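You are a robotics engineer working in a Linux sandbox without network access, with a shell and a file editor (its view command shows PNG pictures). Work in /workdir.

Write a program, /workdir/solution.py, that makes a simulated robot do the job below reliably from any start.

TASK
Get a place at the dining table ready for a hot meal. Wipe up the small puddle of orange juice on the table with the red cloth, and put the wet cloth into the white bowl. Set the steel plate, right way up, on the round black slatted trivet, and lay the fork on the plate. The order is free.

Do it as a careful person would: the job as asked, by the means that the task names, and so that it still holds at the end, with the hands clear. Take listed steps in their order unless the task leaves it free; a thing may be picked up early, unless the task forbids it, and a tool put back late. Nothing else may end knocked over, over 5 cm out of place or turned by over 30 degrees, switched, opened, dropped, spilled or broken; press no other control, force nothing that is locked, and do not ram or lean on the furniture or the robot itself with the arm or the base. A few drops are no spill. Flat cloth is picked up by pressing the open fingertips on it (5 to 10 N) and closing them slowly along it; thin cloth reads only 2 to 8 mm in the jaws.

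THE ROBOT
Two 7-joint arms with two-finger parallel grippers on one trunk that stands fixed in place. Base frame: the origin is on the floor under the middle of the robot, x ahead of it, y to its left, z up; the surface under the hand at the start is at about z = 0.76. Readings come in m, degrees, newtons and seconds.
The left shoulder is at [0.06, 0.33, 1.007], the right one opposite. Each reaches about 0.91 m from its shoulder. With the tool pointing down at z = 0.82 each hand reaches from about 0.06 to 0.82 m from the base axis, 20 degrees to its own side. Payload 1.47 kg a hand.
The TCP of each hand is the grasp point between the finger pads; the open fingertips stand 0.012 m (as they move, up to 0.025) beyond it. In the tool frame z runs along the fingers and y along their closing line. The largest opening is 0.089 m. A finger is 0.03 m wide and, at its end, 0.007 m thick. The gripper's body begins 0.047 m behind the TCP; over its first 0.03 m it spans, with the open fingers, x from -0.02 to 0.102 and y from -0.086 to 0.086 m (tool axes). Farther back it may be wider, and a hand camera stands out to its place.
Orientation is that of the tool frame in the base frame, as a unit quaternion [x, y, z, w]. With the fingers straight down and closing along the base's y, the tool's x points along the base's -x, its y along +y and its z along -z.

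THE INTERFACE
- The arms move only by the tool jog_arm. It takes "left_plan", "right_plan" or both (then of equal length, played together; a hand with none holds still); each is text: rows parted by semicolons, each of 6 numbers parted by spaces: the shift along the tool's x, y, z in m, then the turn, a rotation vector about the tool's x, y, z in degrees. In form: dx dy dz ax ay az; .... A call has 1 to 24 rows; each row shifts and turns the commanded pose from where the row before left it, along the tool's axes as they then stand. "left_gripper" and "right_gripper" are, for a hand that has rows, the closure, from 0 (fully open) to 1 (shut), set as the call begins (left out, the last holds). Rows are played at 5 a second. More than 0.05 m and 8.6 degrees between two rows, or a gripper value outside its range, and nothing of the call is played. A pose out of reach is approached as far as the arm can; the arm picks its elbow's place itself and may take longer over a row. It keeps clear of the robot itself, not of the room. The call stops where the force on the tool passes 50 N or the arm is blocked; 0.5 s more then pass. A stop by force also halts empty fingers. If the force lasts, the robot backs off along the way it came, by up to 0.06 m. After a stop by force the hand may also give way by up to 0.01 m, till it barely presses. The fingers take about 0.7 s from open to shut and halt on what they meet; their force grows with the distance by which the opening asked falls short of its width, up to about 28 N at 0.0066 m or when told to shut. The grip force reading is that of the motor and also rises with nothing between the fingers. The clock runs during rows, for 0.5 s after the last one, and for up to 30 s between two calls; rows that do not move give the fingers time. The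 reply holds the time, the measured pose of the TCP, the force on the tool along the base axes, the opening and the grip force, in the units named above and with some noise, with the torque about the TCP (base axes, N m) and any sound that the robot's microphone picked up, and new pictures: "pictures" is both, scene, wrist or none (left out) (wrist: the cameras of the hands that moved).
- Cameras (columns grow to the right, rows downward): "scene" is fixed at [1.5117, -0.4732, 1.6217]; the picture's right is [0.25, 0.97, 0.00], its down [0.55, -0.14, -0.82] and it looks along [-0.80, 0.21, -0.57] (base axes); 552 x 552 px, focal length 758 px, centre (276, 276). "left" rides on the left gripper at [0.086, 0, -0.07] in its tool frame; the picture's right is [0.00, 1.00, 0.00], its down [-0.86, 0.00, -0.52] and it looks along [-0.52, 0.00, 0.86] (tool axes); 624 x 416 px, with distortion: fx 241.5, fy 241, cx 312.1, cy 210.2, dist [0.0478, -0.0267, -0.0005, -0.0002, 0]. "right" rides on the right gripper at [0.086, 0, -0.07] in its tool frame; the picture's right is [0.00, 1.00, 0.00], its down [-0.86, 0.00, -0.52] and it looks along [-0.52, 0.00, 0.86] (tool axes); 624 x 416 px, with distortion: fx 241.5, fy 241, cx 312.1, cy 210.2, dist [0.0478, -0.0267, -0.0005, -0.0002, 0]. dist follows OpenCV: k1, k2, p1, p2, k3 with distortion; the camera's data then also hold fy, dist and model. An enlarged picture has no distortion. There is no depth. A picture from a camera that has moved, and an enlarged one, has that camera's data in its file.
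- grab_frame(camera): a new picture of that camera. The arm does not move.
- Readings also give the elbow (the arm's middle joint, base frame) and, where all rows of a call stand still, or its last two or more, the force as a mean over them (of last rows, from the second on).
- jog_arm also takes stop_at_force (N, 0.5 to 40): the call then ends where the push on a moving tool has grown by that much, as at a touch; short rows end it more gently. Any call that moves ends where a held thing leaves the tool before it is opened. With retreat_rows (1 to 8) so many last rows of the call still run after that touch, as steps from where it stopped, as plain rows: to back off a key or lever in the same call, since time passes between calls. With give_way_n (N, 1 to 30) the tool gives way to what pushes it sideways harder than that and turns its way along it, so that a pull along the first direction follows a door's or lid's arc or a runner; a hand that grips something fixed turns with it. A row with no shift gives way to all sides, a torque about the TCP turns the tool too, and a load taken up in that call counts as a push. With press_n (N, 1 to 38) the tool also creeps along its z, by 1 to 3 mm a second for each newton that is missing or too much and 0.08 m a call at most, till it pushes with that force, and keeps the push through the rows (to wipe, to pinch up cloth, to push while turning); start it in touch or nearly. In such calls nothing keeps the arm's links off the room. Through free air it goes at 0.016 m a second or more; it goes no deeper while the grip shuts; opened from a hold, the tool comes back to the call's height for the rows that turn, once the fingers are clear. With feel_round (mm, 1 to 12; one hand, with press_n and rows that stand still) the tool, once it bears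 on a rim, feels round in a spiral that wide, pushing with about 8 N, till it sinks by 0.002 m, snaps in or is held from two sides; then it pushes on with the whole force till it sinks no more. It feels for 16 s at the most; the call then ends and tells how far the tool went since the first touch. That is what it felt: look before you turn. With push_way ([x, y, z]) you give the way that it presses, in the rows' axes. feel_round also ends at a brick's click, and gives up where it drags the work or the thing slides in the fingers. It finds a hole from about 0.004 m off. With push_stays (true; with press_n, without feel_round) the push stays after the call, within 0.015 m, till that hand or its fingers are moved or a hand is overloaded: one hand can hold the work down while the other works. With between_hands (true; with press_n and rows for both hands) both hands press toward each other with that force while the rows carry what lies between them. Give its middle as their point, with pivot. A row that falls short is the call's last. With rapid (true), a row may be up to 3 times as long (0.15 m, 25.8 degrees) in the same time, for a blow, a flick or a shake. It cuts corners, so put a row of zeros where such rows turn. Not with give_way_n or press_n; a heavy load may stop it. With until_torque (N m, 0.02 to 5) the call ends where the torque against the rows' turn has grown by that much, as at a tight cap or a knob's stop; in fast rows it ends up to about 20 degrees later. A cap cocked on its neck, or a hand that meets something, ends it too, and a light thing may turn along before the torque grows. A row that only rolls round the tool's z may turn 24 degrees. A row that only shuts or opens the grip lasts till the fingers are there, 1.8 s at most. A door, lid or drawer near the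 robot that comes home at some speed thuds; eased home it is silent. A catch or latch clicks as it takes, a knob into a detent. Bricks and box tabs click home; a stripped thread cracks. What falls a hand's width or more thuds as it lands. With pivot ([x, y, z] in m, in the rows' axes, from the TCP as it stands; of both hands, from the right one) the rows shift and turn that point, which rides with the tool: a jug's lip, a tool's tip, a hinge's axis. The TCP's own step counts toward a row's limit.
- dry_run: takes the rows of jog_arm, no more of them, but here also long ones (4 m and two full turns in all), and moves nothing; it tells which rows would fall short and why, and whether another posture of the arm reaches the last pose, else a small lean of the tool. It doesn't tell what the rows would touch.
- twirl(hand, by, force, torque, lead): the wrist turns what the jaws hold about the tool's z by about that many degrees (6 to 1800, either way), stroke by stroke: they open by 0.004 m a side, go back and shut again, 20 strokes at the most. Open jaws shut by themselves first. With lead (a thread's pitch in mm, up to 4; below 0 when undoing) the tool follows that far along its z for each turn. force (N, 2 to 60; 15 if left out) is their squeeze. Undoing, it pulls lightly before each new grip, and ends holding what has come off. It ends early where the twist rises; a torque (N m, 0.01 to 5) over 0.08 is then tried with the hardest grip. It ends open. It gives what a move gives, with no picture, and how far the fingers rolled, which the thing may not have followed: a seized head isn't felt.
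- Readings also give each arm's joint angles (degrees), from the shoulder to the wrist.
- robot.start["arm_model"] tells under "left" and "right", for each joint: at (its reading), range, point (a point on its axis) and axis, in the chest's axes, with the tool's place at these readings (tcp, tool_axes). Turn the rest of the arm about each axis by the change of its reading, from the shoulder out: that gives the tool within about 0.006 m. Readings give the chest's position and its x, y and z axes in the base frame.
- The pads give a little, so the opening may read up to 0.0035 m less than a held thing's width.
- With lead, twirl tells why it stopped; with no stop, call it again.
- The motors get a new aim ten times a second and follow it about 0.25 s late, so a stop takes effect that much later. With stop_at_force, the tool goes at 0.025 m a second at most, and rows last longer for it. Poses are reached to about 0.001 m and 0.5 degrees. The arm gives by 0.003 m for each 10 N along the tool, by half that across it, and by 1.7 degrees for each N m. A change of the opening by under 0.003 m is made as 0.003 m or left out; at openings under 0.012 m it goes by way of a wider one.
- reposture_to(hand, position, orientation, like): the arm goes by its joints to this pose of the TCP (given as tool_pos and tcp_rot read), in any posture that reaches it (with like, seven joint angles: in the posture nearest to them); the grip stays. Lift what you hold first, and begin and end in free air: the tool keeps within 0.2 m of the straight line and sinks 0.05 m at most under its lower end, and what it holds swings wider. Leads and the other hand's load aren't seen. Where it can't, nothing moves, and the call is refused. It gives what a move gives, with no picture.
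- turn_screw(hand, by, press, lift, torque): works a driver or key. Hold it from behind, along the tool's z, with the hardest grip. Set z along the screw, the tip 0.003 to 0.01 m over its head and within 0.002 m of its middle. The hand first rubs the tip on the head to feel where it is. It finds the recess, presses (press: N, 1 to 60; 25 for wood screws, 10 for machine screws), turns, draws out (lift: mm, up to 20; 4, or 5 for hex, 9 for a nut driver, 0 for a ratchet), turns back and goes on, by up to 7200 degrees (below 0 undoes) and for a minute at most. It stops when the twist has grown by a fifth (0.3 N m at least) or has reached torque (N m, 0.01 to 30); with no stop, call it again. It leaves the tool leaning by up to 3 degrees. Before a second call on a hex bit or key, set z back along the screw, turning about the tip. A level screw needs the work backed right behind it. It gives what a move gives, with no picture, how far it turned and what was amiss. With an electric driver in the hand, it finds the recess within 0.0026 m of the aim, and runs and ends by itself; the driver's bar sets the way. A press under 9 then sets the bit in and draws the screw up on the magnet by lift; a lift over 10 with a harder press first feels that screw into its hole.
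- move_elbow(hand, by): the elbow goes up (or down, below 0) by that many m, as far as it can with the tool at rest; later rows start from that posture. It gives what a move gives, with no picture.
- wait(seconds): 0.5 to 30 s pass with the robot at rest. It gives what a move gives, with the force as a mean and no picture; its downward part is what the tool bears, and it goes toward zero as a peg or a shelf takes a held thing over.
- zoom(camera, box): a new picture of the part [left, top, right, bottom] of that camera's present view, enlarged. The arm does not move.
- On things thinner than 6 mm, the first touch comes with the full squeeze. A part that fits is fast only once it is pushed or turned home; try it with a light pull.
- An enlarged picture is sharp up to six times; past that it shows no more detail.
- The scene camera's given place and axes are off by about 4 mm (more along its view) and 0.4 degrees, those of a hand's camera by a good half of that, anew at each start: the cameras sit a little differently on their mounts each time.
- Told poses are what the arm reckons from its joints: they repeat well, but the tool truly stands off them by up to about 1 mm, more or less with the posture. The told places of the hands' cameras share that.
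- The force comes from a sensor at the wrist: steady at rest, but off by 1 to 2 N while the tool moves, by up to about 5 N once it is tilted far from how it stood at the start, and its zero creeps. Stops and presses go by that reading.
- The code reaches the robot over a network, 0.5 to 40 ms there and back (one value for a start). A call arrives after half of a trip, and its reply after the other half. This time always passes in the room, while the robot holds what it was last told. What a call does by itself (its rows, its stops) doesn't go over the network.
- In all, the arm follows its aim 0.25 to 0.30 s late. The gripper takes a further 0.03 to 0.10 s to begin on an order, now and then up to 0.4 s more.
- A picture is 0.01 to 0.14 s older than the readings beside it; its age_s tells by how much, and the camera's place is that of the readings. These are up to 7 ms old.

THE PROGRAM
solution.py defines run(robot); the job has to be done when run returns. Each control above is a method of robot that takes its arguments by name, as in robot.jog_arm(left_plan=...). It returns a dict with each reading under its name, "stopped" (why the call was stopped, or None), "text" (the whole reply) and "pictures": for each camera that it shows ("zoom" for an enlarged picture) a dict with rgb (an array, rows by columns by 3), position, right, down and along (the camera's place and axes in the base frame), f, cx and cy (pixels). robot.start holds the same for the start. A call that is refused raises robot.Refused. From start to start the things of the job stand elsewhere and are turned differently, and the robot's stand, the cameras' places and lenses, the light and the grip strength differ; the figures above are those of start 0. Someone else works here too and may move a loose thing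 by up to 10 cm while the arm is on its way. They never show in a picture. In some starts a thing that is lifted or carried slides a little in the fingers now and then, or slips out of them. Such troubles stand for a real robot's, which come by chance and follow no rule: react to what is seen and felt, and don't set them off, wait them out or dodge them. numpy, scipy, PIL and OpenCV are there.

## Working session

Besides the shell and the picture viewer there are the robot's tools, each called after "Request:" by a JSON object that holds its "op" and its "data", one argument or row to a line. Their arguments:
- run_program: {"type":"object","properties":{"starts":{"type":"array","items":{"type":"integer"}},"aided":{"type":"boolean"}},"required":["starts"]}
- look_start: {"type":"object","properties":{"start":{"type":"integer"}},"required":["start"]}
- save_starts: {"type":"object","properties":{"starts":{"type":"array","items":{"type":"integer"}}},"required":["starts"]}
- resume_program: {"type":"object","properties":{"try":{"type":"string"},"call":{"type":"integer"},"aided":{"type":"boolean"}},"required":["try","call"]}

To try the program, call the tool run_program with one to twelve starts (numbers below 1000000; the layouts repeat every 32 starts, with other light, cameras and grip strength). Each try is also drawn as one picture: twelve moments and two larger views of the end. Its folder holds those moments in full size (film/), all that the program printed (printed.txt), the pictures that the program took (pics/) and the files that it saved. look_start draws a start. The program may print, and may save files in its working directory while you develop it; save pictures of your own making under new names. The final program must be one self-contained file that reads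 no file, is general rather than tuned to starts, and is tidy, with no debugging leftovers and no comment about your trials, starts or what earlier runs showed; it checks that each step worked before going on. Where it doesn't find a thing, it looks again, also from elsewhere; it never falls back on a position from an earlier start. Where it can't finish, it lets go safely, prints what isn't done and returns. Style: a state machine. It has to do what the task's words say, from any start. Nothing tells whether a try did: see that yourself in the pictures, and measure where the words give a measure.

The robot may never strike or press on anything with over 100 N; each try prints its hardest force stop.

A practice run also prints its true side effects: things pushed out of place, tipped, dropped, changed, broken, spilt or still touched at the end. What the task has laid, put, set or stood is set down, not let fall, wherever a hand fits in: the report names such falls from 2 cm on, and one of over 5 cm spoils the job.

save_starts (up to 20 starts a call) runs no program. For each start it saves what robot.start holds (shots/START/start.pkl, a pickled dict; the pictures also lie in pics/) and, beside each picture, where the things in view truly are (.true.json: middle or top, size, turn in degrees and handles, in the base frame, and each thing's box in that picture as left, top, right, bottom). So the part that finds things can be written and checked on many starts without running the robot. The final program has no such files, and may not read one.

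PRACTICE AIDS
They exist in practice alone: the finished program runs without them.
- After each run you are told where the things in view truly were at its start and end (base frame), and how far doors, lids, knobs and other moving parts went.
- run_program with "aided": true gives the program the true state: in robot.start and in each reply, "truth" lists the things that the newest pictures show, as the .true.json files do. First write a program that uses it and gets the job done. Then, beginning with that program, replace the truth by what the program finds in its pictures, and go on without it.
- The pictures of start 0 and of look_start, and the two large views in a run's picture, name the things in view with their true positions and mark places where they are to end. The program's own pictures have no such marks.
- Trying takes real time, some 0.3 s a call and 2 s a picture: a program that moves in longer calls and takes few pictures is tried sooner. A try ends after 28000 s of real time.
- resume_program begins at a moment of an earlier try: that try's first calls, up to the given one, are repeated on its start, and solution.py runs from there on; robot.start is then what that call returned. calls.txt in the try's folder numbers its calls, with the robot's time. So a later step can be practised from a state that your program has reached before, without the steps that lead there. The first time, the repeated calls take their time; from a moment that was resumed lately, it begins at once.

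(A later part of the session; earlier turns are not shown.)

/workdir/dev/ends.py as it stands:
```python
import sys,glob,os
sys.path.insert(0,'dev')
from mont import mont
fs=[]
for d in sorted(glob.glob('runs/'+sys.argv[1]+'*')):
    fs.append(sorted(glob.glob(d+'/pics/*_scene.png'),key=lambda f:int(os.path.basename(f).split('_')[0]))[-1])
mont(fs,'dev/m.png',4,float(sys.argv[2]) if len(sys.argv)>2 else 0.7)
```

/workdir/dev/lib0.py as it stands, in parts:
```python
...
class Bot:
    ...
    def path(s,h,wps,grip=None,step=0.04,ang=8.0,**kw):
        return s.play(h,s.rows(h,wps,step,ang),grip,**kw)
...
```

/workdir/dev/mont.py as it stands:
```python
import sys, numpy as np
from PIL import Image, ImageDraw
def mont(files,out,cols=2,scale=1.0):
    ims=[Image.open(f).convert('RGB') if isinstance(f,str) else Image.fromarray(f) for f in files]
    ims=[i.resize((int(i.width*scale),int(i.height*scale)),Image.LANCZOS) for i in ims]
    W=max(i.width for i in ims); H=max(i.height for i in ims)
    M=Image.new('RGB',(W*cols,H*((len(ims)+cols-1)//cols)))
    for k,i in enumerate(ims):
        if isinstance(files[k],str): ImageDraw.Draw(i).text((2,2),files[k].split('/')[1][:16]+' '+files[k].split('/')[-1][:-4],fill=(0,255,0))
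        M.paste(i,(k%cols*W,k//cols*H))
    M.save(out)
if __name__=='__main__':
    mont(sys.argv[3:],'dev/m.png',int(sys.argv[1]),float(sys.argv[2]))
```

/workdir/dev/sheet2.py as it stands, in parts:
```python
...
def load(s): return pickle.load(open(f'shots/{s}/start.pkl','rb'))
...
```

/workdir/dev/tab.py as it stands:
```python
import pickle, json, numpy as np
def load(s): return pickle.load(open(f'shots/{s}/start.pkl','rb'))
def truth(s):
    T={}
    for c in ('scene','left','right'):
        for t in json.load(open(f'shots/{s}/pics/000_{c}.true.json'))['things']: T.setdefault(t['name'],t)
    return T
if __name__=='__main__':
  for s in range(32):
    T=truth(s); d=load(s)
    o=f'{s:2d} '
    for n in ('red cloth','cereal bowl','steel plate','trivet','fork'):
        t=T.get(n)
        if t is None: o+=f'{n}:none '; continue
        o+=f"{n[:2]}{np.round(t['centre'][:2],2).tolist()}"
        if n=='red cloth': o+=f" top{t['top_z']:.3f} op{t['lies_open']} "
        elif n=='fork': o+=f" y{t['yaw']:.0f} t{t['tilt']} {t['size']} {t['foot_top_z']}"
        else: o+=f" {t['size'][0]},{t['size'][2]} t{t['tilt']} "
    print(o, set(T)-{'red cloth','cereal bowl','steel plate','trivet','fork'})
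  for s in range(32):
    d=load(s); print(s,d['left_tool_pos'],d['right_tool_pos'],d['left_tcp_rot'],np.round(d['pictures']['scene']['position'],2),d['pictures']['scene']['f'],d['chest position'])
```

```bash
cd /workdir && cat src/b_vision.py; sed -n 1,80p src/c_outline.py; cat dev/common.py
```

```text
# ---------------------------------------------------------------- pictures

class View:
    """A picture with its camera's data and the parts of the robot that may hide things."""

    def __init__(self, picture, camera, robot_balls):
        self.data, self.camera = picture, camera
        self.balls, self.discs = robot_balls, []
        self.position = np.array(picture["position"], float)
        self.axes = np.array([picture["right"], picture["down"], picture["along"]], float)
        self.rgb = np.asarray(picture["rgb"])[..., :3].astype(np.float32)
        points = Grid(*WORK_AREA, 0.008).points(TABLE)
        colours = self.sample(points)[self.sees(points)]
        if len(colours) < 30:
            colours = self.rgb.reshape(-1, 3)
        level = colours.min(axis=1)
        white = np.median(colours[level >= np.percentile(level, 60)], axis=0)
        self.rgb /= white + 1e-3
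        self.trust = 0.4 if white.min() > 250 else 1.0      # overexposure hides pale things

    def project(self, points):
        """Pixel coordinates; points behind or far beside the camera come out negative."""
        c = self.data
        local = (np.asarray(points, float) - self.position) @ self.axes.T
        depth = np.maximum(local[..., 2], 1e-6)
        x, y = local[..., 0] / depth, local[..., 1] / depth
        outside = x * x + y * y > 2.6
        x, y = np.where(outside, 0.0, x), np.where(outside, 0.0, y)
        if c.get("dist") is not None:
            k1, k2, p1, p2, k3 = c["dist"]
            r2 = x * x + y * y
            gain = 1 + r2 * (k1 + r2 * (k2 + r2 * k3))
            x, y = (x * gain + 2 * p1 * x * y + p2 * (r2 + 2 * x * x),
                    y * gain + 2 * p2 * x * y + p1 * (r2 + 2 * y * y))
        pixels = np.stack([c["cx"] + c["f"] * x, c["cy"] + c.get("fy", c["f"]) * y], axis=-1)
        return np.where(outside[..., None], -100.0, pixels)

    def sees(self, points):
        """Which points lie in the picture, with no part of the robot in front of them."""
        pixels = self.project(points)
        size = np.array(self.rgb.shape[1::-1])
        seen = ((pixels > 2) & (pixels < size - 2)).all(axis=-1)
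        rays = np.asarray(points, float) - self.position
        lengths = np.linalg.norm(rays, axis=-1)
        for ball in self.balls:
            to_ball = ball[:3] - self.position
            tangent = to_ball @ to_ball - (1.08 * ball[3]) ** 2
            if tangent > 0:
                along = rays @ to_ball / lengths
                seen &= (along < np.sqrt(tangent)) | (along > lengths)
        for centre, radius in self.discs:
            crossing = self.position + rays * (centre[2] - self.position[2]) / rays[..., 2:]
            seen &= np.linalg.norm(crossing - centre, axis=-1) > radius
        return seen

    def past(self, centre, radius):
        """The same view, minding that a level disc hides what is behind it."""
        view = copy.copy(self)
        view.discs = self.discs + [(centre, radius)]
        return view

    def sample(self, points, blur=0.0):
        """Colours at a 2-D array of points, scaled so that the table top is about 1."""
        rgb = cv2.GaussianBlur(self.rgb, (0, 0), blur) if blur > 0.5 else self.rgb
        pixels = (self.project(points) - 0.5).astype(np.float32)
        return cv2.remap(rgb, pixels[..., 0], pixels[..., 1], cv2.INTER_LINEAR,
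                         borderMode=cv2.BORDER_REPLICATE)

    def edges(self, blur):
        """The picture's slopes of brightness, as two channels."""
        level = cv2.GaussianBlur(np.log(self.rgb.mean(axis=-1) + 0.1), (0, 0), blur)
        return np.dstack(np.gradient(level)[::-1]) * blur

    def pixel_size(self, point):
        return float(np.linalg.norm(point - self.position)) / self.data["f"]

    def from_above(self, grid, z):
        """The picture laid out on a level plane: its colours, and which cells are seen."""
        points = grid.points(z)
        middle = points[grid.shape[0] // 2, grid.shape[1] // 2]
        rgb = self.sample(points, 0.4 * grid.cell / self.pixel_size(middle))
        coarse = self.sees(points[::3, ::3]).astype(np.uint8)
        seen = cv2.resize(coarse, grid.shape[::-1], interpolation=cv2.INTER_NEAREST)
        return rgb, cv2.erode(seen, np.ones((3, 3), np.uint8)) > 0


class Grid:
    """Square cells over a part of the table; rows run along x and columns along y."""

    def __init__(self, low, high, cell):
        self.low, self.cell = np.array(low, float), cell
        self.shape = tuple(int(n) for n in np.ceil((np.array(high) - self.low) / cell))

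    @classmethod
    def around(cls, point, reach, cell):
        return cls(np.array(point[:2]) - reach, np.array(point[:2]) + reach, cell)

    def place(self, cells):
        return self.low + np.asarray(cells) * self.cell

    def cells(self, points):
        cells = np.round((np.asarray(points)[:, :2] - self.low) / self.cell).astype(int)
        return np.clip(cells, 0, np.array(self.shape) - 1)

    def mask(self, points):
        mask = np.zeros(self.shape, bool)
        mask[tuple(self.cells(points).T)] = True
        return mask

    def points(self, z):
        xy = self.place(np.moveaxis(np.indices(self.shape), 0, -1))
        return np.dstack([xy, np.full(self.shape, z)])

    def distance(self, point):
        return np.linalg.norm(self.points(0.0)[..., :2] - point[:2], axis=-1)

    def disc(self, radius):
        n = 2 * max(1, int(round(radius / self.cell))) + 1
        return cv2.getStructuringElement(cv2.MORPH_ELLIPSE, (n, n))

    def grow(self, mask, by):
        return cv2.dilate(mask.astype(np.uint8), self.disc(by)) > 0

    def shrink(self, mask, by):
        return cv2.erode(mask.astype(np.uint8), self.disc(by)) > 0


def is_table(rgb):
    level = rgb.mean(axis=-1)
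    return (level > 0.55) & (np.ptp(rgb, axis=-1) < 0.17 * level)


def is_red(rgb):
    r, g, b = np.moveaxis(rgb, -1, 0)
    return (r > 1.55 * g + 0.02) & (r > 1.55 * b + 0.02) & (g - b < 0.3 * (r - b))


def is_orange(rgb):
    r, g, b = np.moveaxis(rgb, -1, 0)
    return (r > 0.6) & (r - b > 0.2 * r) & (g - b > 0.25 * (r - b)) & (g - b < 0.75 * (r - b))


def patches(mask, grid, least_area):
    """The connected parts of a mask that are at least this large, each as a mask."""
    count, labels, stats, _ = cv2.connectedComponentsWithStats(mask.astype(np.uint8))
    return [labels == i for i in range(1, count)
            if stats[i, cv2.CC_STAT_AREA] * grid.cell ** 2 >= least_area]


def share(mask, within):
    return float((mask & within).sum()) / max(int(within.sum()), 1)


# ---------------------------------------------------------------- finding round things

def summed(image, kernel):
    return signal.fftconvolve(image, kernel, mode="same")


def rim_evidence(rgb, seen, thing, cell):
    """For each cell: how much of a circle round it is an edge, and how much of it is seen."""
    level = cv2.GaussianBlur(np.log(rgb.mean(axis=-1) + 0.1), (0, 0), 0.8)
    slope = np.gradient(level, axis=0) + 1j * np.gradient(level, axis=1)
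    edges = seen * slope ** 2 / (np.abs(slope) ** 2 + thing.contrast ** 2)
    n = int(thing.radius / cell) + 3
    spokes = np.add.outer(np.arange(-n, n + 1), 1j * np.arange(-n, n + 1))
    ring = np.exp(-0.5 * (np.abs(spokes) - thing.radius / cell) ** 2)
    ring /= ring.sum()
    match = summed(edges, ring * np.exp(-2j * np.angle(spokes))).real
    return match, summed(seen.astype(float), ring)


def face_evidence(rgb, seen, thing, grid):
    """For each cell: how well the disc round it has the thing's shade."""
    level, red = rgb.mean(axis=-1), is_red(rgb)
    if thing is BOWL:
        fits = (level > 0.6) | red
    else:
        fits = (level < 0.45 if thing is TRIVET else level > 0.36) & ~red
    disc = grid.disc(0.9 * thing.radius).astype(float)
    return summed(1.0 * (fits & seen), disc) / (summed(1.0 * seen, disc) + 0.02 * disc.sum())


def find_round(views, thing, lift=0.0, others=(), near=None, reach=0.14):
    """Where the views agree on a rim of the thing's size and height: (its centre, a score)."""
    z = TABLE + lift + thing.height
    grid = Grid(*WORK_AREA, 0.003) if near is None else Grid.around(near, reach + 0.13, 0.003)
    votes, weight = np.zeros(grid.shape), np.full(grid.shape, 0.3)
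    for view in views:
        rgb, seen = view.from_above(grid, z)
        match, visible = rim_evidence(rgb, seen & ~grid.grow(is_red(rgb), 0.003), thing, grid.cell)
        vote = match * np.clip(face_evidence(rgb, seen, thing, grid) / 0.7, 0, 1)
        votes += view.trust * (0.8 * ndimage.maximum_filter(vote, size=5) + 0.2 * vote)
        weight += view.trust * visible
    score = votes / weight
    for centre, radius in others:
        score[grid.distance(centre) < radius + 0.3 * thing.radius] = 0
    if near is not None:
        score[grid.distance(near) > reach] = 0
    best = np.unravel_index(np.argmax(score), grid.shape)
    return at(grid.place(best), z), float(score[best])


# ---------------------------------------------------------------- finding cloth and puddle

Patch = namedtuple("Patch", "centre points area")


def as_patch(mask, grid):
    points = grid.place(np.argwhere(mask))
    return Patch(points.mean(axis=0), points, len(points) * grid.cell ** 2)


def find_cloth(view, grid):
    """The largest red patch that lies on the table, or None."""
    rgb, seen = view.from_above(grid, TABLE + 0.012)
    red = grid.shrink(grid.grow(is_red(rgb) & seen, 0.005), 0.005)
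    table, found = is_table(rgb), []
    for mask in patches(red, grid, 0.003):
        border = grid.grow(mask, 0.035) & ~grid.grow(mask, 0.015)
        if share(table, border & seen) > 0.5 and share(seen, border) > 0.35:
            found.append((as_patch(mask, grid), share(seen, border)))
    return max(found, key=lambda f: f[0].area, default=None)


def find_juice(view, grid, least_area):
    """The smooth orange patches that have bare table round them."""
    rgb, seen = view.from_above(grid, TABLE)
    orange = is_orange(rgb) & seen
    table, found = is_table(rgb), []
    for mask in patches(grid.shrink(grid.grow(orange, 0.006), 0.006), grid, least_area):
        mask = ndimage.binary_fill_holes(mask)
        patch = as_patch(mask, grid)
        border = grid.grow(mask, 0.025) & ~grid.grow(mask, 0.010) & seen
        smooth = share(rgb[..., 0] > 0.6, mask) > 0.95
        if patch.area < 0.008 and smooth and share(table, border) > 0.7:
            found.append(patch)
    return found


def find_puddle(views):
    """The patch of juice that most views show, two at least; or None."""
    grid = Grid(*WORK_AREA, 0.002)
    found = [find_juice(view, grid, 0.0005) for view in views]
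    rated = [(sum(any(gap(patch.centre, other.centre) < 0.03 for other in each) for each in found),
              patch.area, patch) for patch in sum(found, [])]
    return max((r for r in rated if r[0] >= 2), key=lambda r: r[:2], default=[None])[-1]


# ---------------------------------------------------------------- fitting outlines

def outline_match(view, outlines, blur):
    """For chains of points: how much of each lies along edges, and how much is in view."""
    seen = view.sees(outlines[0])
    seen = (seen[1:] & seen[:-1]) / (len(seen) - 1.0)
    slopes = view.edges(max(0.8, blur / view.pixel_size(outlines[0, 0])))
    pixels = view.project(outlines) - 0.5
    middles = (0.5 * (pixels[:, 1:] + pixels[:, :-1])).astype(np.float32)
    links = np.diff(pixels[..., 0] + 1j * pixels[..., 1], axis=1)
    slope = cv2.remap(slopes, middles[..., 0], middles[..., 1], cv2.INTER_LINEAR)
    slope = (slope[..., 0] + 1j * slope[..., 1]) * np.conj(links) / (np.abs(links) + 1e-9)
    return (-(slope ** 2).real / (np.abs(slope) ** 2 + 0.03 ** 2)) @ seen, seen.sum()


def fit_outline(view, outline, trials, jitter):
    """Starting from trial parameters, those at which `outline` best meets edges, and a score."""
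    random = np.random.default_rng(0)
    for blur in (0.0025, 0.0018, 0.0012, 0.0008):
        votes, seen = outline_match(view, outline(trials), blur)
        order = np.argsort(-votes)
        best, score = trials[order[0]], votes[order[0]] / (0.1 + seen)
        trials = np.repeat(trials[order[:20]], 50, axis=0)
        trials[1:] += jitter * random.normal(size=trials[1:].shape)
        jitter = 0.5 * jitter
    return best, float(score)


def scattered(middle, spread, count):
    """Trial parameters round the middle ones, which come first."""
    offsets = np.random.default_rng(0).uniform(-1, 1, (count - 1, len(middle)))
    return np.vstack([middle, middle + spread * offsets])


def circle(radius, slope=(0.0, 0.0)):
    points = radius * np.array([heading(angle) for angle in range(0, 361, 5)])
    points[:, 2] = points[:, :2] @ slope
    return points


def consensus(views, outline, trials, jitter):
    """The mean of what each view fits, and of its score.

    The cameras disagree by some millimetres, so each is fitted alone.  Clear, near and
    steep views count most.
    """
    fits, weights = [np.r_[trials[0], 0.0]], [1e-6]
    first = outline(trials[:1])[0]
    for view in views:
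        seen, ray = view.sees(first).mean(), first.mean(axis=0) - view.position
        if seen > 0.3:
            fits.append(np.r_[fit_outline(view, outline, trials, jitter)])
            weights.append((fits[-1][-1] * seen * unit(ray)[2] / (0.4 + np.linalg.norm(ray))) ** 2)
    mean = np.average(fits, axis=0, weights=weights)
    return mean[:-1], mean[-1]


def fit_rim(views, centre, rim):
    """The centre of a rim near the given one."""
    spread = np.array([0.018, 0.018, 0.0])
    return consensus(views, lambda centres: centres[:, None] + rim,
                     scattered(centre, spread, 1500), spread / 9)[0]


def settle_plate(views, rough, trivet):
    """The centre and slope of the plate's rim: on the table, on the trivet, or tipped on both."""
    if trivet is None or gap(rough, trivet) > 0.25:
        return at(rough, TABLE + PLATE.height), np.zeros(2)
    grid = Grid.around(rough, 0.06, 0.002)
    places = grid.points(0.0).reshape(-1, 3)[:, :2]
    toward = trivet[:2] - places
    apart = np.linalg.norm(toward, axis=1) + 1e-6
    tipped = TRIVET.height / (np.maximum(apart, 0.07) - TRIVET.radius + PLATE_FOOT)
    rests = (((apart < 0.11) * TRIVET.height, 0.0 * apart, (apart < 0.11) | (apart > 0.15)),
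             (tipped * PLATE_FOOT, tipped, (apart > 0.07) & (apart < 0.17)))
    rim, fits = circle(PLATE.radius), []
    for lift, tilt, possible in rests:
        centres = np.column_stack([places, TABLE + PLATE.height + lift])
import sys, glob, os, time; sys.path.insert(0,'/workdir/dev')
from tab import load, truth
from mont import mont
from geo import loadpic
for f in sorted(glob.glob('/workdir/src/[a-h]*.py')): exec(compile(open(f).read(),f,'exec'))
def debug(*a): pass
np.set_printoptions(precision=3,suppress=True,linewidth=200)
STARTS=sorted(int(s) for s in os.listdir('/workdir/shots'))
def start_views(d):
    K={h:Kinematics(d,h) for h in SIDES}; V={}
    for cam in ('scene','right','left'):
        B=[]
        for h in SIDES:
            p=np.array(d[h+'_tool_pos']); R=Rot.from_quat(d[h+'_tcp_rot']).as_matrix(); w=d[h+'_gripper_width']
            B+=[placed(finger_balls(w),p,R),placed(gripper_balls(w),p,R),K[h].stand_balls()]
            if h!=cam: B+=[placed(CAMERA_BALLS,p,R),K[h].link_balls(np.radians(d[h+'_joint angles']))]
        V[cam]=View(d['pictures'][cam],cam,np.vstack(B))
    return V
def u8(rgb,seen=None):
    o=np.clip(rgb*190,0,255).astype(np.uint8)
    if seen is not None: o[~seen]=(o[~seen]*0.6+np.array([0,0,100])).astype(np.uint8)
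    return o
def run_views(d):
    import pickle
    fs=[f for f in sorted(glob.glob(d+'/pics/*.png'),key=lambda f:int(os.path.basename(f).split('_')[0])) if not os.path.basename(f).startswith('000')]
    B=pickle.load(open(d+'/balls.pkl','rb')) if os.path.exists(d+'/balls.pkl') else [('right',np.zeros((0,4)))]*len(fs)
    return {int(os.path.basename(f).split('_')[0]):(lambda f=f,b=b:View(loadpic(f),*b)) for f,b in zip(fs,B)}
```

```bash
cd /workdir && sed -n '/^def fork_delivery/,/^def plan_drag/p' src/g_plan.py; cat dev/t31.py; cat dev/geo.py | head -40; cat runs/042_start352/pics/069_right.json; sed -n 1,60p src/e_robot.py | head -5; grep -n "def " src/e_robot.py
```

```text
def fork_delivery(scene, fork, by):
    """The fork over the plate, turned by an angle, and on it with its tines dipped."""
    angle = fork.angle + by
    middle = scene.plate - 0.013 * heading(angle)
    return (fork._replace(centre=middle + FORK_CLEARANCE * UP, angle=angle, pitch=0),
            fork._replace(centre=middle - 0.017 * UP, angle=angle, pitch=-9))


def fork_turns():
    return [(0.004 * abs(by), by) for by in range(-180, 181, 15)]


def plan_fork(scene):
    """The cost, and the hand with its hold, to take the fork and lay it on the plate."""
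    fork, at_place = scene.fork, scene.obstacles("fork", "plate", "trivet")
    beside_plate = gap(fork.centre, scene.plate) > PLATE.radius + 0.06
    at_pick = scene.obstacles("fork") if beside_plate else at_place
    lift = fork_lift(scene, fork)

    def cost(option):
        hand, grasp = option[0], fork_grasp(fork, option[1])
        poses = [moved(grasp, 0.07 * UP), grasp] + [carrying(grasp, fork, f) for f in lift]
        first, q = risk(hand, poses, at_pick, FORK_OPENING)
        if q is None:
            return np.inf
        return first + cheapest(fork_turns(), lambda by: risk(
            hand, [carrying(grasp, fork, f) for f in fork_delivery(scene, fork, by)],
            at_place, 0.02, q)[0])[0]

    holds = product(FORK_SPOTS, (0, 12, -12, 24, -24, 34, -34, 44, -44),
                    (0, 7, -7, 13, -13, 22, -22, 32, -32), (1, -1))
    options = [(FORK_SPOTS[hold[0]] + (hold[1] / 30) ** 2 + (hold[2] / 12) ** 4, (hand, hold))
               for hold, hand in product(holds, scene.rig.hands.values())]
    return cheapest(options, cost)


def plan_drag(scene):
from t29 import *
import common
L=[]
def dbg(*a): L.append(a)
common.debug=dbg
rng=np.random.default_rng(0)
for name,e,v,fork in seats():
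    if not EMPTY_GRIP<e['w']<0.018: continue
    r=[]
    for noise,blur in((0,0),(0.03,0),(0.05,0),(0.015,1.2)):
        w=copy.copy(v); w.rgb=((cv2.GaussianBlur(v.rgb,(0,0),blur) if blur else v.rgb)+noise*rng.normal(size=v.rgb.shape)).clip(0).astype(np.float32)
        x=fork_lies_elsewhere(w.past(e['plate'],PLATE.radius),fork); r.append(f'{L[-1][1]-L[-1][2]:4.0f}{"*" if x else " "}')
    L.append((abs(e['true']),f"{name:7} {str(e['hold']):22} true {e['true']*1000:4.0f} tilt {e['tilt']:2} n {L[-4][3]} "+' '.join(r),'row'))
for _,s,_ in sorted(l for l in L if l[-1]=='row'): print(s)
import numpy as np, cv2
def project(pic, P):
    P=np.asarray(P,float); d=P-np.asarray(pic['position'])
    z=d@np.asarray(pic['along']); z=np.where(z>1e-3,z,np.nan)
    x=d@np.asarray(pic['right'])/z; y=d@np.asarray(pic['down'])/z
    if pic.get('dist') is not None:
        k1,k2,p1,p2,k3=pic['dist']; r2=x*x+y*y
        r2=np.where(r2<2.9,r2,np.nan)
        g=1+r2*(k1+r2*(k2+r2*k3))
        x,y=x*g+2*p1*x*y+p2*(r2+2*x*x), y*g+p1*(r2+2*y*y)+2*p2*x*y
    return np.stack([pic['cx']+pic['f']*x, pic['cy']+pic.get('fy',pic['f'])*y],-1)
def ortho(pic,z,x0,x1,y0,y1,res):
    X,Y=np.meshgrid(np.arange(x0,x1,res),np.arange(y0,y1,res),indexing='ij')
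    uv=np.nan_to_num(project(pic,np.stack([X,Y,np.full_like(X,z)],-1)),nan=-1e4).astype(np.float32)-0.5
    return cv2.remap(pic['rgb'],uv[...,0],uv[...,1],cv2.INTER_LINEAR)
def loadpic(path):
    import json
    from PIL import Image
    p=json.load(open(path[:-4]+'.json')); p={k:(np.array(v) if isinstance(v,list) else v) for k,v in p.items()}
    p['rgb']=np.array(Image.open(path).convert('RGB')); return p
{"position": [0.6469, -0.0213, 0.928], "right": [0.8828, -0.4697, 0.0004], "down": [-0.4017, -0.7546, 0.5189], "along": [-0.2434, -0.4582, -0.8548], "f": 241.5, "cx": 312.1, "cy": 210.2, "fy": 241.0, "dist": [0.0478, -0.0267, -0.0005, -0.0002, 0], "model": "radial", "age_s": 0.125}
# ---------------------------------------------------------------- moving and looking

class Hand:
    """One arm with its gripper and camera."""
7:    def __init__(self, rig, side):
19:    def reading(self, name):
23:    def pose(self):
28:    def joints(self):
32:    def opening(self):
36:    def push_from_below(self):
39:    def outward(self, point):
43:    def leaning(self, point, lean):
48:    def posture(self, p, R):
52:    def shoulder_room(self, q):
60:    def allows(self, q):
63:    def follow(self, poses, q):
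75:    def dead_ends_near(self, poses):
78:    def give_up(self, why):
84:    def jog(self, rows, opening=None, **options):
97:    def rows(self, poses, step):
106:    def go(self, *poses, step=0.035, opening=None, **options):
114:    def feel(self, *poses, force, step=0.005, opening=None):
121:    def shift(self, by, **options):
125:    def grip(self, opening, rows=3):
128:    def aloft(self, p, R):
137:    def rise(self):
145:    def fly(self, p, R, opening):
161:    def park(self):
166:    def travel(self, p, R, opening=None):
171:    def viewpoint(self, target, distance):
187:    def __init__(self, robot):
192:    def call(self, name, **arguments):
200:    def other(self, hand):
203:    def park(self):
207:    def view(self, picture, camera):
212:    def look(self, camera):
215:    def look_all(self):
218:    def look_closely(self, point, distance):
227:    def zoom(self, wide, point, reach):
```

```bash
cd /workdir && cat > dev/t40.py <<'EOF'
from common import *
from PIL import Image, ImageDraw
import json
def pairs(prefixes):
    for pre in prefixes:
        for d in sorted(glob.glob('runs/'+pre+'*')):
            fs=sorted(glob.glob(d+'/pics/*.png'),key=lambda f:int(os.path.basename(f).split('_')[0]))
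            num=[int(os.path.basename(f).split('_')[0]) for f in fs]; cam=[os.path.basename(f)[:-4].split('_')[1] for f in fs]
            for i,f in enumerate(fs[:-4]):
                if cam[i] in('right','left') and num[i+1]>num[i]+1 and num[i-1]<num[i]-1:
                    j=json.load(open(f[:-4]+'.json'))
                    if j['position'][2]<0.90 and cam[i+1:i+4]==['right','left','scene'] and num[i+1]-num[i]<=4:
                        seq=[]; k=i+1
                        while cam[k:k+3]==['right','left','scene'] and cam[k+3]!='zoom' and (not seq or num[k]-num[k-1]<=3):
                            seq.append(fs[k+(cam[i]=='left')]); k+=3
                        yield d,f,seq
if __name__=='__main__':
    ims=[]
    for d,f,seq in pairs(sys.argv[1:]):
        row=[]
        for g in (f,seq[0],seq[-1]):
            im=Image.open(g).convert('RGB').crop((262,40,362,300)); row.append(np.array(im))
        im=Image.fromarray(np.hstack(row)); ImageDraw.Draw(im).text((2,2),d[5:]+' '+os.path.basename(f)[:-4],fill=(0,255,0)); ims.append(np.array(im))
    mont(ims,'dev/m.png',4,1.3)
EOF
python3 dev/t40.py 042
```

```text
(no output)
```

View /workdir/dev/m.png

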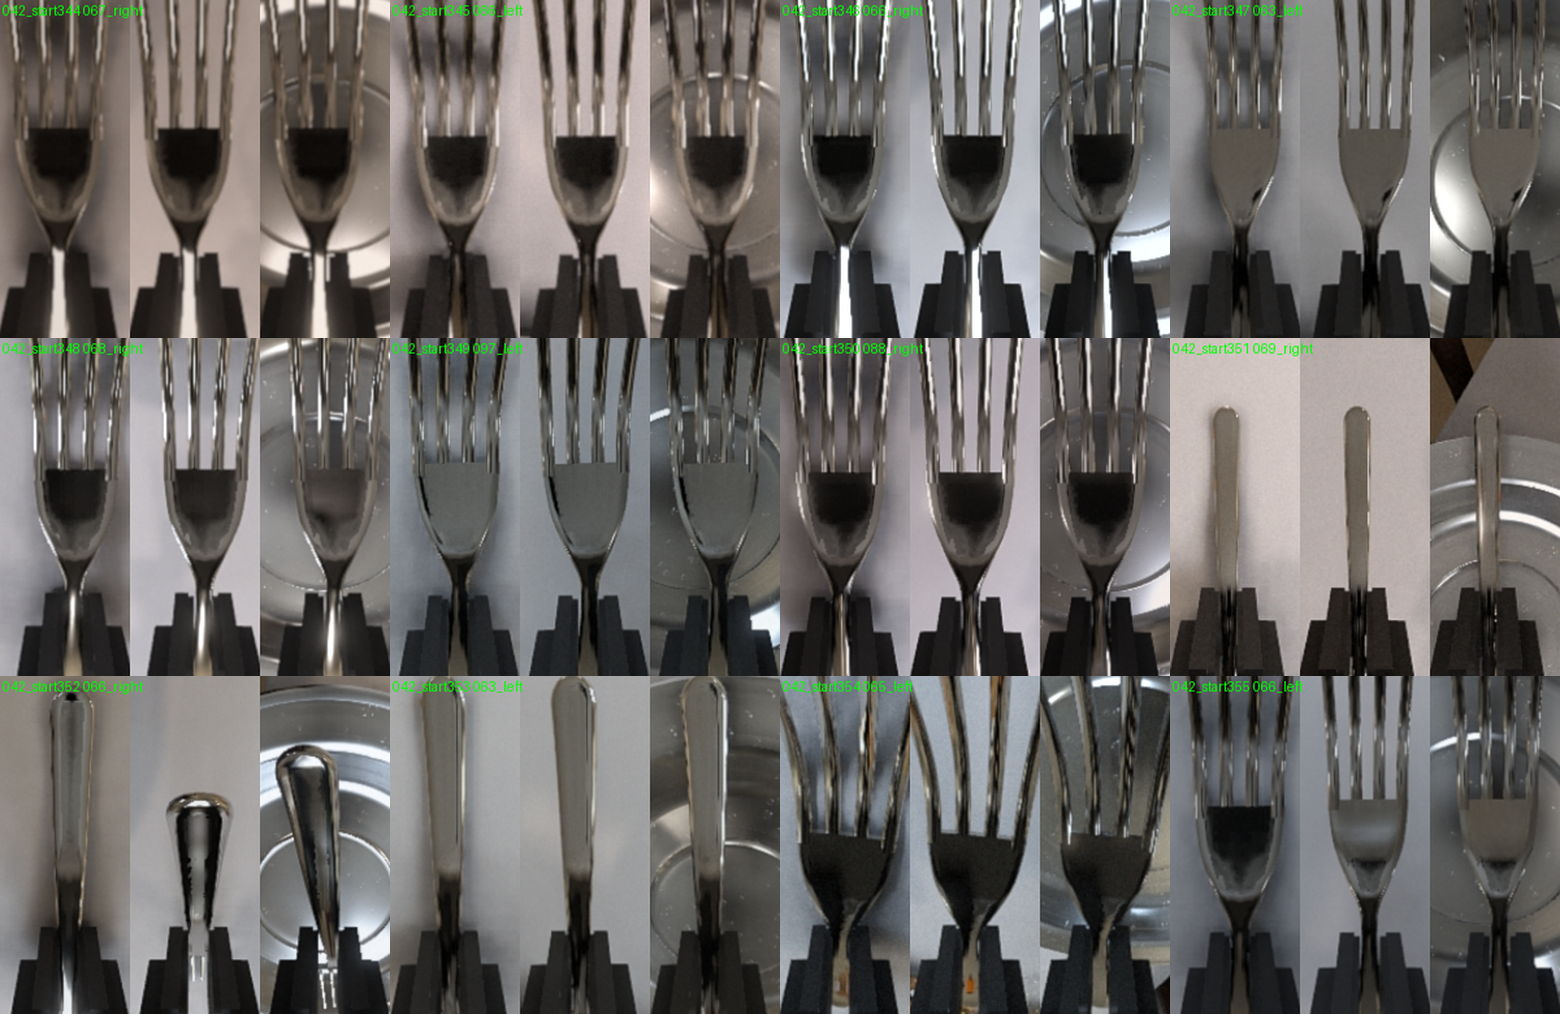

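Request:
{"op": "run_program", "data": {
  "starts": [356,357,358,359,360,361,362,363,364,365,366,367]
}}

```text
start 356: the program ran to its end; ended at 151 s after 144 calls; force stops 0; side effects: none; picture: runs/043_start356/film.png
truly, at the start (base frame, m): red cloth middle [0.908, -0.151, 0.773], its own corners [[0.857, -0.02, 0.763], [0.831, -0.169, 0.766], [0.851, -0.243, 0.783], [0.966, -0.049, 0.781]], 51% lying open; cereal bowl middle [0.65, -0.29, 0.794], turned -90.0 degrees; steel plate middle [0.388, -0.158, 0.774], turned -5.0 degrees; trivet middle [0.37, 0.17, 0.769], turned -90.0 degrees; fork middle [0.594, 0.058, 0.771], turned 178.0 degrees
truly, at the end (base frame, m): red cloth middle [0.645, -0.297, 0.804], its own corners [[0.619, -0.244, 0.798], [0.585, -0.279, 0.824], [0.596, -0.301, 0.815], [0.632, -0.266, 0.776]], 20% lying open; cereal bowl middle [0.65, -0.29, 0.794], turned -90.0 degrees; steel plate middle [0.372, 0.177, 0.792], turned -5.0 degrees; trivet middle [0.37, 0.17, 0.769], turned -90.0 degrees; fork middle [0.393, 0.174, 0.801], turned 165.0 degrees
   0.0 s  survey
   7.3 s  take_plate
  23.7 s  set_plate
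  36.5 s  survey
  43.0 s  take_fork
  66.8 s  lay_fork
  79.8 s  survey
  86.1 s  take_cloth
 110.4 s  wipe
 127.7 s  stow_cloth
 137.4 s  survey
 147.3 s  finish
The place is ready.

start 357: the program ran to its end; ended at 147 s after 139 calls; force stops 0; side effects: none; picture: runs/043_start357/film.png
truly, at the start (base frame, m): red cloth middle [0.677, -0.536, 0.773], its own corners [[0.733, -0.408, 0.763], [0.609, -0.495, 0.766], [0.572, -0.561, 0.783], [0.79, -0.505, 0.781]], 51% lying open; cereal bowl middle [0.396, -0.452, 0.794], turned -135.0 degrees; steel plate middle [0.347, -0.12, 0.774], turned -135.0 degrees; trivet middle [0.523, 0.071, 0.769], turned -135.0 degrees; fork middle [0.526, -0.16, 0.771], turned -139.0 degrees; spoon middle [0.531, -0.708, 0.768], turned 45.0 degrees
truly, at the end (base frame, m): red cloth middle [0.393, -0.441, 0.803], its own corners [[0.355, -0.435, 0.783], [0.3, -0.434, 0.824], [0.348, -0.429, 0.8], [0.401, -0.408, 0.782]], 20% lying open; cereal bowl middle [0.396, -0.452, 0.794], turned -135.0 degrees; steel plate middle [0.532, 0.064, 0.792], turned -132.0 degrees; fork middle [0.546, 0.077, 0.801], turned -140.0 degrees
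   0.0 s  survey
   9.7 s  take_plate
  31.4 s  set_plate
  43.3 s  survey
  51.4 s  take_fork
  68.2 s  lay_fork
  82.9 s  survey
  88.3 s  take_cloth
 106.6 s  wipe
 123.7 s  stow_cloth
 132.9 s  survey
 143.1 s  finish
The place is ready.

start 358: the program ran to its end; ended at 188 s after 170 calls; force stops 0; side effects: none; picture: runs/043_start358/film.png
truly, at the start (base frame, m): red cloth middle [0.908, -0.201, 0.773], its own corners [[0.857, -0.07, 0.763], [0.831, -0.219, 0.766], [0.851, -0.293, 0.783], [0.966, -0.099, 0.781]], 51% lying open; cereal bowl middle [0.65, -0.34, 0.794], turned -90.0 degrees; steel plate middle [0.414, -0.243, 0.774], turned 172.0 degrees; trivet middle [0.37, 0.12, 0.769], turned -90.0 degrees; fork middle [0.619, 0.047, 0.771], turned -171.0 degrees
truly, at the end (base frame, m): red cloth middle [0.646, -0.346, 0.802], its own corners [[0.655, -0.293, 0.788], [0.596, -0.312, 0.819], [0.596, -0.337, 0.816], [0.639, -0.332, 0.777]], 18% lying open; cereal bowl middle [0.65, -0.34, 0.794], turned -90.0 degrees; steel plate middle [0.371, 0.122, 0.792], turned -142.0 degrees; trivet middle [0.37, 0.12, 0.769], turned -90.0 degrees; fork middle [0.39, 0.129, 0.801], turned -164.0 degrees
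   0.0 s  survey
   7.1 s  take_plate
  28.9 s  set_plate
  41.7 s  survey
  49.6 s  take_fork
  73.4 s  lay_fork
          the left arm was stopped in row 2 (left hand): the held thing left the tool; the commanded pose is now the measured one
  74.5 s  let_go
  77.5 s  survey
  82.6 s  take_fork
 106.4 s  lay_fork
 119.7 s  survey
 124.9 s  take_cloth
 145.9 s  wipe
 163.4 s  stow_cloth
 173.8 s  survey
 183.5 s  finish
The place is ready.

start 359: the program ran to its end; ended at 235 s after 228 calls; force stops 0; side effects: none; picture: runs/043_start359/film.png
truly, at the start (base frame, m): red cloth middle [0.908, -0.101, 0.773], its own corners [[0.857, 0.03, 0.763], [0.831, -0.119, 0.766], [0.851, -0.193, 0.783], [0.966, 0.001, 0.781]], 51% lying open; cereal bowl middle [0.65, -0.24, 0.794], turned -90.0 degrees; steel plate middle [0.413, -0.126, 0.774], turned -132.0 degrees; trivet middle [0.37, 0.22, 0.769], turned -90.0 degrees; fork middle [0.572, 0.168, 0.771], turned -13.0 degrees
truly, at the end (base frame, m): red cloth middle [0.647, -0.251, 0.802], its own corners [[0.599, -0.215, 0.801], [0.59, -0.245, 0.815], [0.588, -0.262, 0.854], [0.652, -0.211, 0.777]], 19% lying open; cereal bowl middle [0.65, -0.24, 0.794], turned -90.0 degrees; steel plate middle [0.37, 0.21, 0.792], turned -127.0 degrees; trivet middle [0.37, 0.22, 0.769], turned -90.0 degrees; fork middle [0.354, 0.221, 0.801], turned -38.0 degrees
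   0.0 s  survey
   7.2 s  take_plate
  24.6 s  set_plate
  37.9 s  survey
  42.6 s  take_fork
          the left arm was stopped in row 5 (left hand): the held thing left the tool; the commanded pose is now the measured one
  59.0 s  let_go
  62.1 s  survey
  67.8 s  take_fork
  85.4 s  lay_fork
          the left arm was stopped in row 2 (left hand): the held thing left the tool; the commanded pose is now the measured one
  91.1 s  let_go
  93.8 s  survey
  98.6 s  take_fork
          the fork is not in the grip (0.0000 m)
 122.2 s  let_go
 124.9 s  survey
 131.1 s  take_fork
 151.2 s  lay_fork
 162.8 s  survey
 167.2 s  take_cloth
 193.1 s  wipe
 210.5 s  stow_cloth
 220.8 s  survey
 230.7 s  finish
The place is ready.

start 360: the program ran to its end; ended at 199 s after 194 calls; force stops 0; side effects: none; picture: runs/043_start360/film.png
truly, at the start (base frame, m): red cloth middle [0.908, -0.151, 0.773], its own corners [[0.857, -0.02, 0.763], [0.831, -0.169, 0.766], [0.851, -0.243, 0.783], [0.966, -0.049, 0.781]], 51% lying open; cereal bowl middle [0.65, -0.29, 0.794], turned -90.0 degrees; steel plate middle [0.384, -0.139, 0.774], turned -9.0 degrees; trivet middle [0.37, 0.17, 0.769], turned -90.0 degrees; fork middle [0.67, 0.15, 0.771], turned -90.0 degrees
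truly, at the end (base frame, m): red cloth middle [0.65, -0.301, 0.808], its own corners [[0.604, -0.252, 0.805], [0.596, -0.283, 0.82], [0.587, -0.309, 0.83], [0.656, -0.279, 0.775]], 18% lying open; cereal bowl middle [0.65, -0.29, 0.794], turned -90.0 degrees; steel plate middle [0.375, 0.17, 0.792], turned -3.0 degrees; trivet middle [0.37, 0.17, 0.769], turned -90.0 degrees; fork middle [0.374, 0.19, 0.801], turned -89.0 degrees
   0.0 s  survey
   7.2 s  take_plate
          the plate is not in the grip (0.0000 m)
  21.1 s  let_go
  23.8 s  survey
  28.0 s  take_plate
  45.7 s  set_plate
  59.1 s  survey
  65.2 s  take_fork
          the left arm was stopped in row 7 (left hand): the held thing left the tool; the commanded pose is now the measured one
  86.9 s  let_go
  89.6 s  survey
  94.5 s  take_fork
 115.5 s  lay_fork
 130.1 s  survey
 136.3 s  take_cloth
 157.9 s  wipe
 175.0 s  stow_cloth
 185.0 s  survey
 195.2 s  finish
The place is ready.

start 361: the program ran to its end; ended at 171 s after 167 calls; force stops 0; side effects: none; picture: runs/043_start361/film.png
truly, at the start (base frame, m): red cloth middle [0.908, -0.151, 0.773], its own corners [[0.857, -0.02, 0.763], [0.831, -0.169, 0.766], [0.851, -0.242, 0.783], [0.966, -0.049, 0.781]], 51% lying open; cereal bowl middle [0.65, -0.29, 0.794], turned -90.0 degrees; steel plate middle [0.404, -0.174, 0.774], turned -13.0 degrees; trivet middle [0.37, 0.17, 0.769], turned -90.0 degrees; fork middle [0.764, 0.106, 0.771], turned -24.0 degrees
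truly, at the end (base frame, m): red cloth middle [0.647, -0.298, 0.805], its own corners [[0.632, -0.24, 0.79], [0.589, -0.281, 0.807], [0.594, -0.362, 0.842], [0.642, -0.283, 0.775]], 21% lying open; cereal bowl middle [0.65, -0.29, 0.794], turned -90.0 degrees; steel plate middle [0.382, 0.164, 0.792], turned -12.0 degrees; fork middle [0.364, 0.172, 0.801], turned -25.0 degrees
   0.0 s  survey
   7.2 s  take_plate
  23.8 s  set_plate
  38.3 s  survey
  42.8 s  take_fork
          the fork is not in the grip (0.0239 m)
  60.5 s  let_go
  63.3 s  survey
  68.7 s  take_fork
  86.2 s  lay_fork
 101.6 s  survey
 106.3 s  take_cloth
 127.3 s  wipe
 145.3 s  stow_cloth
 156.3 s  survey
 167.0 s  finish
The place is ready.

start 362: the program ran to its end; ended at 158 s after 142 calls; force stops 0; side effects: none; picture: runs/043_start362/film.png
truly, at the start (base frame, m): red cloth middle [0.908, -0.101, 0.773], its own corners [[0.857, 0.03, 0.763], [0.831, -0.119, 0.766], [0.851, -0.193, 0.783], [0.966, 0.001, 0.781]], 51% lying open; cereal bowl middle [0.65, -0.24, 0.794], turned -90.0 degrees; steel plate middle [0.431, -0.149, 0.774], turned 36.0 degrees; trivet middle [0.37, 0.22, 0.769], turned -90.0 degrees; fork middle [0.57, 0.152, 0.771], turned -165.0 degrees
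truly, at the end (base frame, m): red cloth middle [0.648, -0.255, 0.804], its own corners [[0.595, -0.214, 0.806], [0.593, -0.241, 0.802], [0.582, -0.304, 0.839], [0.653, -0.214, 0.776]], 21% lying open; cereal bowl middle [0.65, -0.24, 0.794], turned -90.0 degrees; steel plate middle [0.377, 0.224, 0.792], turned 36.0 degrees; trivet middle [0.37, 0.22, 0.769], turned -90.0 degrees; fork middle [0.396, 0.229, 0.801], turned -165.0 degrees
   0.0 s  survey
   7.2 s  take_plate
  27.2 s  set_plate
  40.8 s  survey
  49.2 s  take_fork
  70.8 s  lay_fork
  84.4 s  survey
  90.2 s  take_cloth
 115.7 s  wipe
 133.6 s  stow_cloth
 144.1 s  survey
 153.8 s  finish
The place is ready.

start 363: the program ran to its end; ended at 177 s after 165 calls; force stops 0; side effects: none; picture: runs/043_start363/film.png
truly, at the start (base frame, m): red cloth middle [0.908, -0.101, 0.773], its own corners [[0.857, 0.03, 0.763], [0.831, -0.119, 0.766], [0.851, -0.193, 0.783], [0.966, 0.001, 0.781]], 51% lying open; cereal bowl middle [0.65, -0.24, 0.794], turned -90.0 degrees; steel plate middle [0.393, -0.115, 0.774], turned 81.0 degrees; trivet middle [0.37, 0.22, 0.769], turned -90.0 degrees; fork middle [0.59, 0.141, 0.771], turned -172.0 degrees
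truly, at the end (base frame, m): red cloth middle [0.645, -0.238, 0.801], its own corners [[0.595, -0.209, 0.833], [0.584, -0.228, 0.828], [0.606, -0.26, 0.807], [0.645, -0.222, 0.773]], 19% lying open; cereal bowl middle [0.65, -0.24, 0.794], turned -90.0 degrees; steel plate middle [0.372, 0.224, 0.792], turned 81.0 degrees; trivet middle [0.37, 0.22, 0.769], turned -90.0 degrees; fork middle [0.39, 0.232, 0.801], turned -172.0 degrees
   0.0 s  survey
   7.1 s  take_plate
  24.3 s  set_plate
  37.4 s  survey
  43.6 s  take_fork
          the left arm was stopped in row 5 (left hand): the held thing left the tool; the commanded pose is now the measured one
  66.8 s  let_go
  69.8 s  survey
  75.5 s  take_fork
  94.5 s  lay_fork
 108.4 s  survey
 114.2 s  take_cloth
 134.2 s  wipe
 151.6 s  stow_cloth
 162.5 s  survey
 172.6 s  finish
The place is ready.

start 364: the program ran to its end; ended at 147 s after 140 calls; force stops 0; side effects: none; picture: runs/043_start364/film.png
truly, at the start (base frame, m): red cloth middle [0.908, -0.151, 0.773], its own corners [[0.857, -0.02, 0.763], [0.831, -0.169, 0.766], [0.851, -0.243, 0.783], [0.966, -0.049, 0.781]], 51% lying open; cereal bowl middle [0.65, -0.29, 0.794], turned -90.0 degrees; steel plate middle [0.396, -0.166, 0.774], turned 10.0 degrees; trivet middle [0.37, 0.17, 0.769], turned -90.0 degrees; fork middle [0.726, 0.062, 0.771], turned 4.0 degrees; lid middle [0.749, 0.274, 0.771], turned -44.0 degrees
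truly, at the end (base frame, m): red cloth middle [0.652, -0.294, 0.802], its own corners [[0.6, -0.261, 0.797], [0.596, -0.304, 0.818], [0.596, -0.331, 0.828], [0.66, -0.281, 0.775]], 18% lying open; cereal bowl middle [0.65, -0.29, 0.794], turned -90.0 degrees; steel plate middle [0.37, 0.159, 0.792], turned 11.0 degrees; trivet middle [0.37, 0.17, 0.769], turned -90.0 degrees; fork middle [0.368, 0.176, 0.801], turned -86.0 degrees
   0.0 s  survey
   7.6 s  take_plate
  23.9 s  set_plate
  37.4 s  survey
  42.3 s  take_fork
  63.5 s  lay_fork
  77.7 s  survey
  83.8 s  take_cloth
 105.2 s  wipe
 122.8 s  stow_cloth
 132.7 s  survey
 142.5 s  finish
The place is ready.

start 365: the program ran to its end; ended at 144 s after 142 calls; force stops 0; side effects: none; picture: runs/043_start365/film.png
truly, at the start (base frame, m): red cloth middle [0.908, -0.151, 0.773], its own corners [[0.857, -0.02, 0.763], [0.831, -0.169, 0.766], [0.851, -0.243, 0.783], [0.966, -0.049, 0.781]], 51% lying open; cereal bowl middle [0.65, -0.29, 0.794], turned -90.0 degrees; steel plate middle [0.423, -0.149, 0.774], turned -144.0 degrees; trivet middle [0.37, 0.17, 0.769], turned -90.0 degrees; fork middle [0.584, 0.103, 0.771], turned -164.0 degrees
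truly, at the end (base frame, m): red cloth middle [0.645, -0.292, 0.8], its own corners [[0.631, -0.244, 0.787], [0.589, -0.275, 0.822], [0.625, -0.376, 0.84], [0.645, -0.277, 0.775]], 20% lying open; cereal bowl middle [0.65, -0.29, 0.794], turned -90.0 degrees; steel plate middle [0.37, 0.174, 0.792], turned -138.0 degrees; trivet middle [0.37, 0.17, 0.769], turned -90.0 degrees; fork middle [0.387, 0.183, 0.801], turned -165.0 degrees
   0.0 s  survey
   6.4 s  take_plate
  23.2 s  set_plate
  36.4 s  survey
  42.4 s  take_fork
  63.7 s  lay_fork
  76.7 s  survey
  82.5 s  take_cloth
 102.0 s  wipe
 119.6 s  stow_cloth
 129.6 s  survey
 139.9 s  finish
The place is ready.

start 366: the program ran to its end; ended at 216 s after 187 calls; force stops 0; side effects: none; picture: runs/043_start366/film.png
truly, at the start (base frame, m): red cloth middle [0.908, -0.151, 0.773], its own corners [[0.857, -0.02, 0.763], [0.831, -0.169, 0.766], [0.851, -0.243, 0.783], [0.966, -0.049, 0.781]], 51% lying open; cereal bowl middle [0.65, -0.29, 0.794], turned -90.0 degrees; steel plate middle [0.395, -0.115, 0.774], turned -73.0 degrees; trivet middle [0.37, 0.17, 0.769], turned -90.0 degrees; fork middle [0.742, 0.095, 0.771], turned 160.0 degrees
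truly, at the end (base frame, m): red cloth middle [0.649, -0.3, 0.803], its own corners [[0.651, -0.248, 0.789], [0.59, -0.28, 0.819], [0.611, -0.379, 0.842], [0.637, -0.287, 0.781]], 21% lying open; cereal bowl middle [0.65, -0.29, 0.794], turned -90.0 degrees; steel plate middle [0.376, 0.173, 0.792], turned -73.0 degrees; trivet middle [0.37, 0.17, 0.769], turned -90.0 degrees; fork middle [0.368, 0.192, 0.801], turned -64.0 degrees
   0.0 s  survey
   7.6 s  take_plate
  25.2 s  set_plate
  38.5 s  survey
  44.8 s  take_fork
          the fork is not in the grip (0.0000 m)
  60.4 s  let_go
  63.1 s  survey
  68.1 s  take_fork
  74.0 s  drag_fork
 103.1 s  survey
 108.7 s  take_fork
 131.3 s  lay_fork
 146.9 s  survey
 152.0 s  take_cloth
 173.9 s  wipe
 191.9 s  stow_cloth
 201.7 s  survey
 212.1 s  finish
The place is ready.

start 367: the program ran to its end; ended at 201 s after 176 calls; force stops 0; side effects: none; picture: runs/043_start367/film.png
truly, at the start (base frame, m): red cloth middle [0.908, -0.151, 0.773], its own corners [[0.857, -0.02, 0.763], [0.831, -0.169, 0.766], [0.851, -0.243, 0.783], [0.966, -0.049, 0.781]], 51% lying open; cereal bowl middle [0.65, -0.29, 0.794], turned -90.0 degrees; steel plate middle [0.418, -0.205, 0.774], turned 69.0 degrees; trivet middle [0.37, 0.17, 0.769], turned -90.0 degrees; fork middle [0.605, -0.04, 0.771], turned -89.0 degrees
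truly, at the end (base frame, m): red cloth middle [0.646, -0.293, 0.799], its own corners [[0.612, -0.245, 0.798], [0.606, -0.275, 0.824], [0.601, -0.285, 0.812], [0.639, -0.267, 0.775]], 17% lying open; cereal bowl middle [0.65, -0.29, 0.794], turned -90.0 degrees; steel plate middle [0.371, 0.182, 0.792], turned 69.0 degrees; trivet middle [0.37, 0.17, 0.769], turned -90.0 degrees; fork middle [0.368, 0.203, 0.801], turned -87.0 degrees
   0.0 s  survey
   7.0 s  take_plate
  25.0 s  set_plate
  38.5 s  survey
  43.4 s  take_fork
          the fork is not gripped at the right spot
  68.7 s  let_go
  71.5 s  survey
  79.5 s  take_fork
 109.2 s  lay_fork
 124.2 s  survey
 131.9 s  take_cloth
 158.7 s  wipe
 176.4 s  stow_cloth
 186.7 s  survey
 196.4 s  finish
The place is ready.
```

```bash
cd /workdir && python3 dev/t40.py 043 && cp dev/m.png dev/m2.png && python3 dev/ends.py 043 0.62
```

```text
(no output)
```

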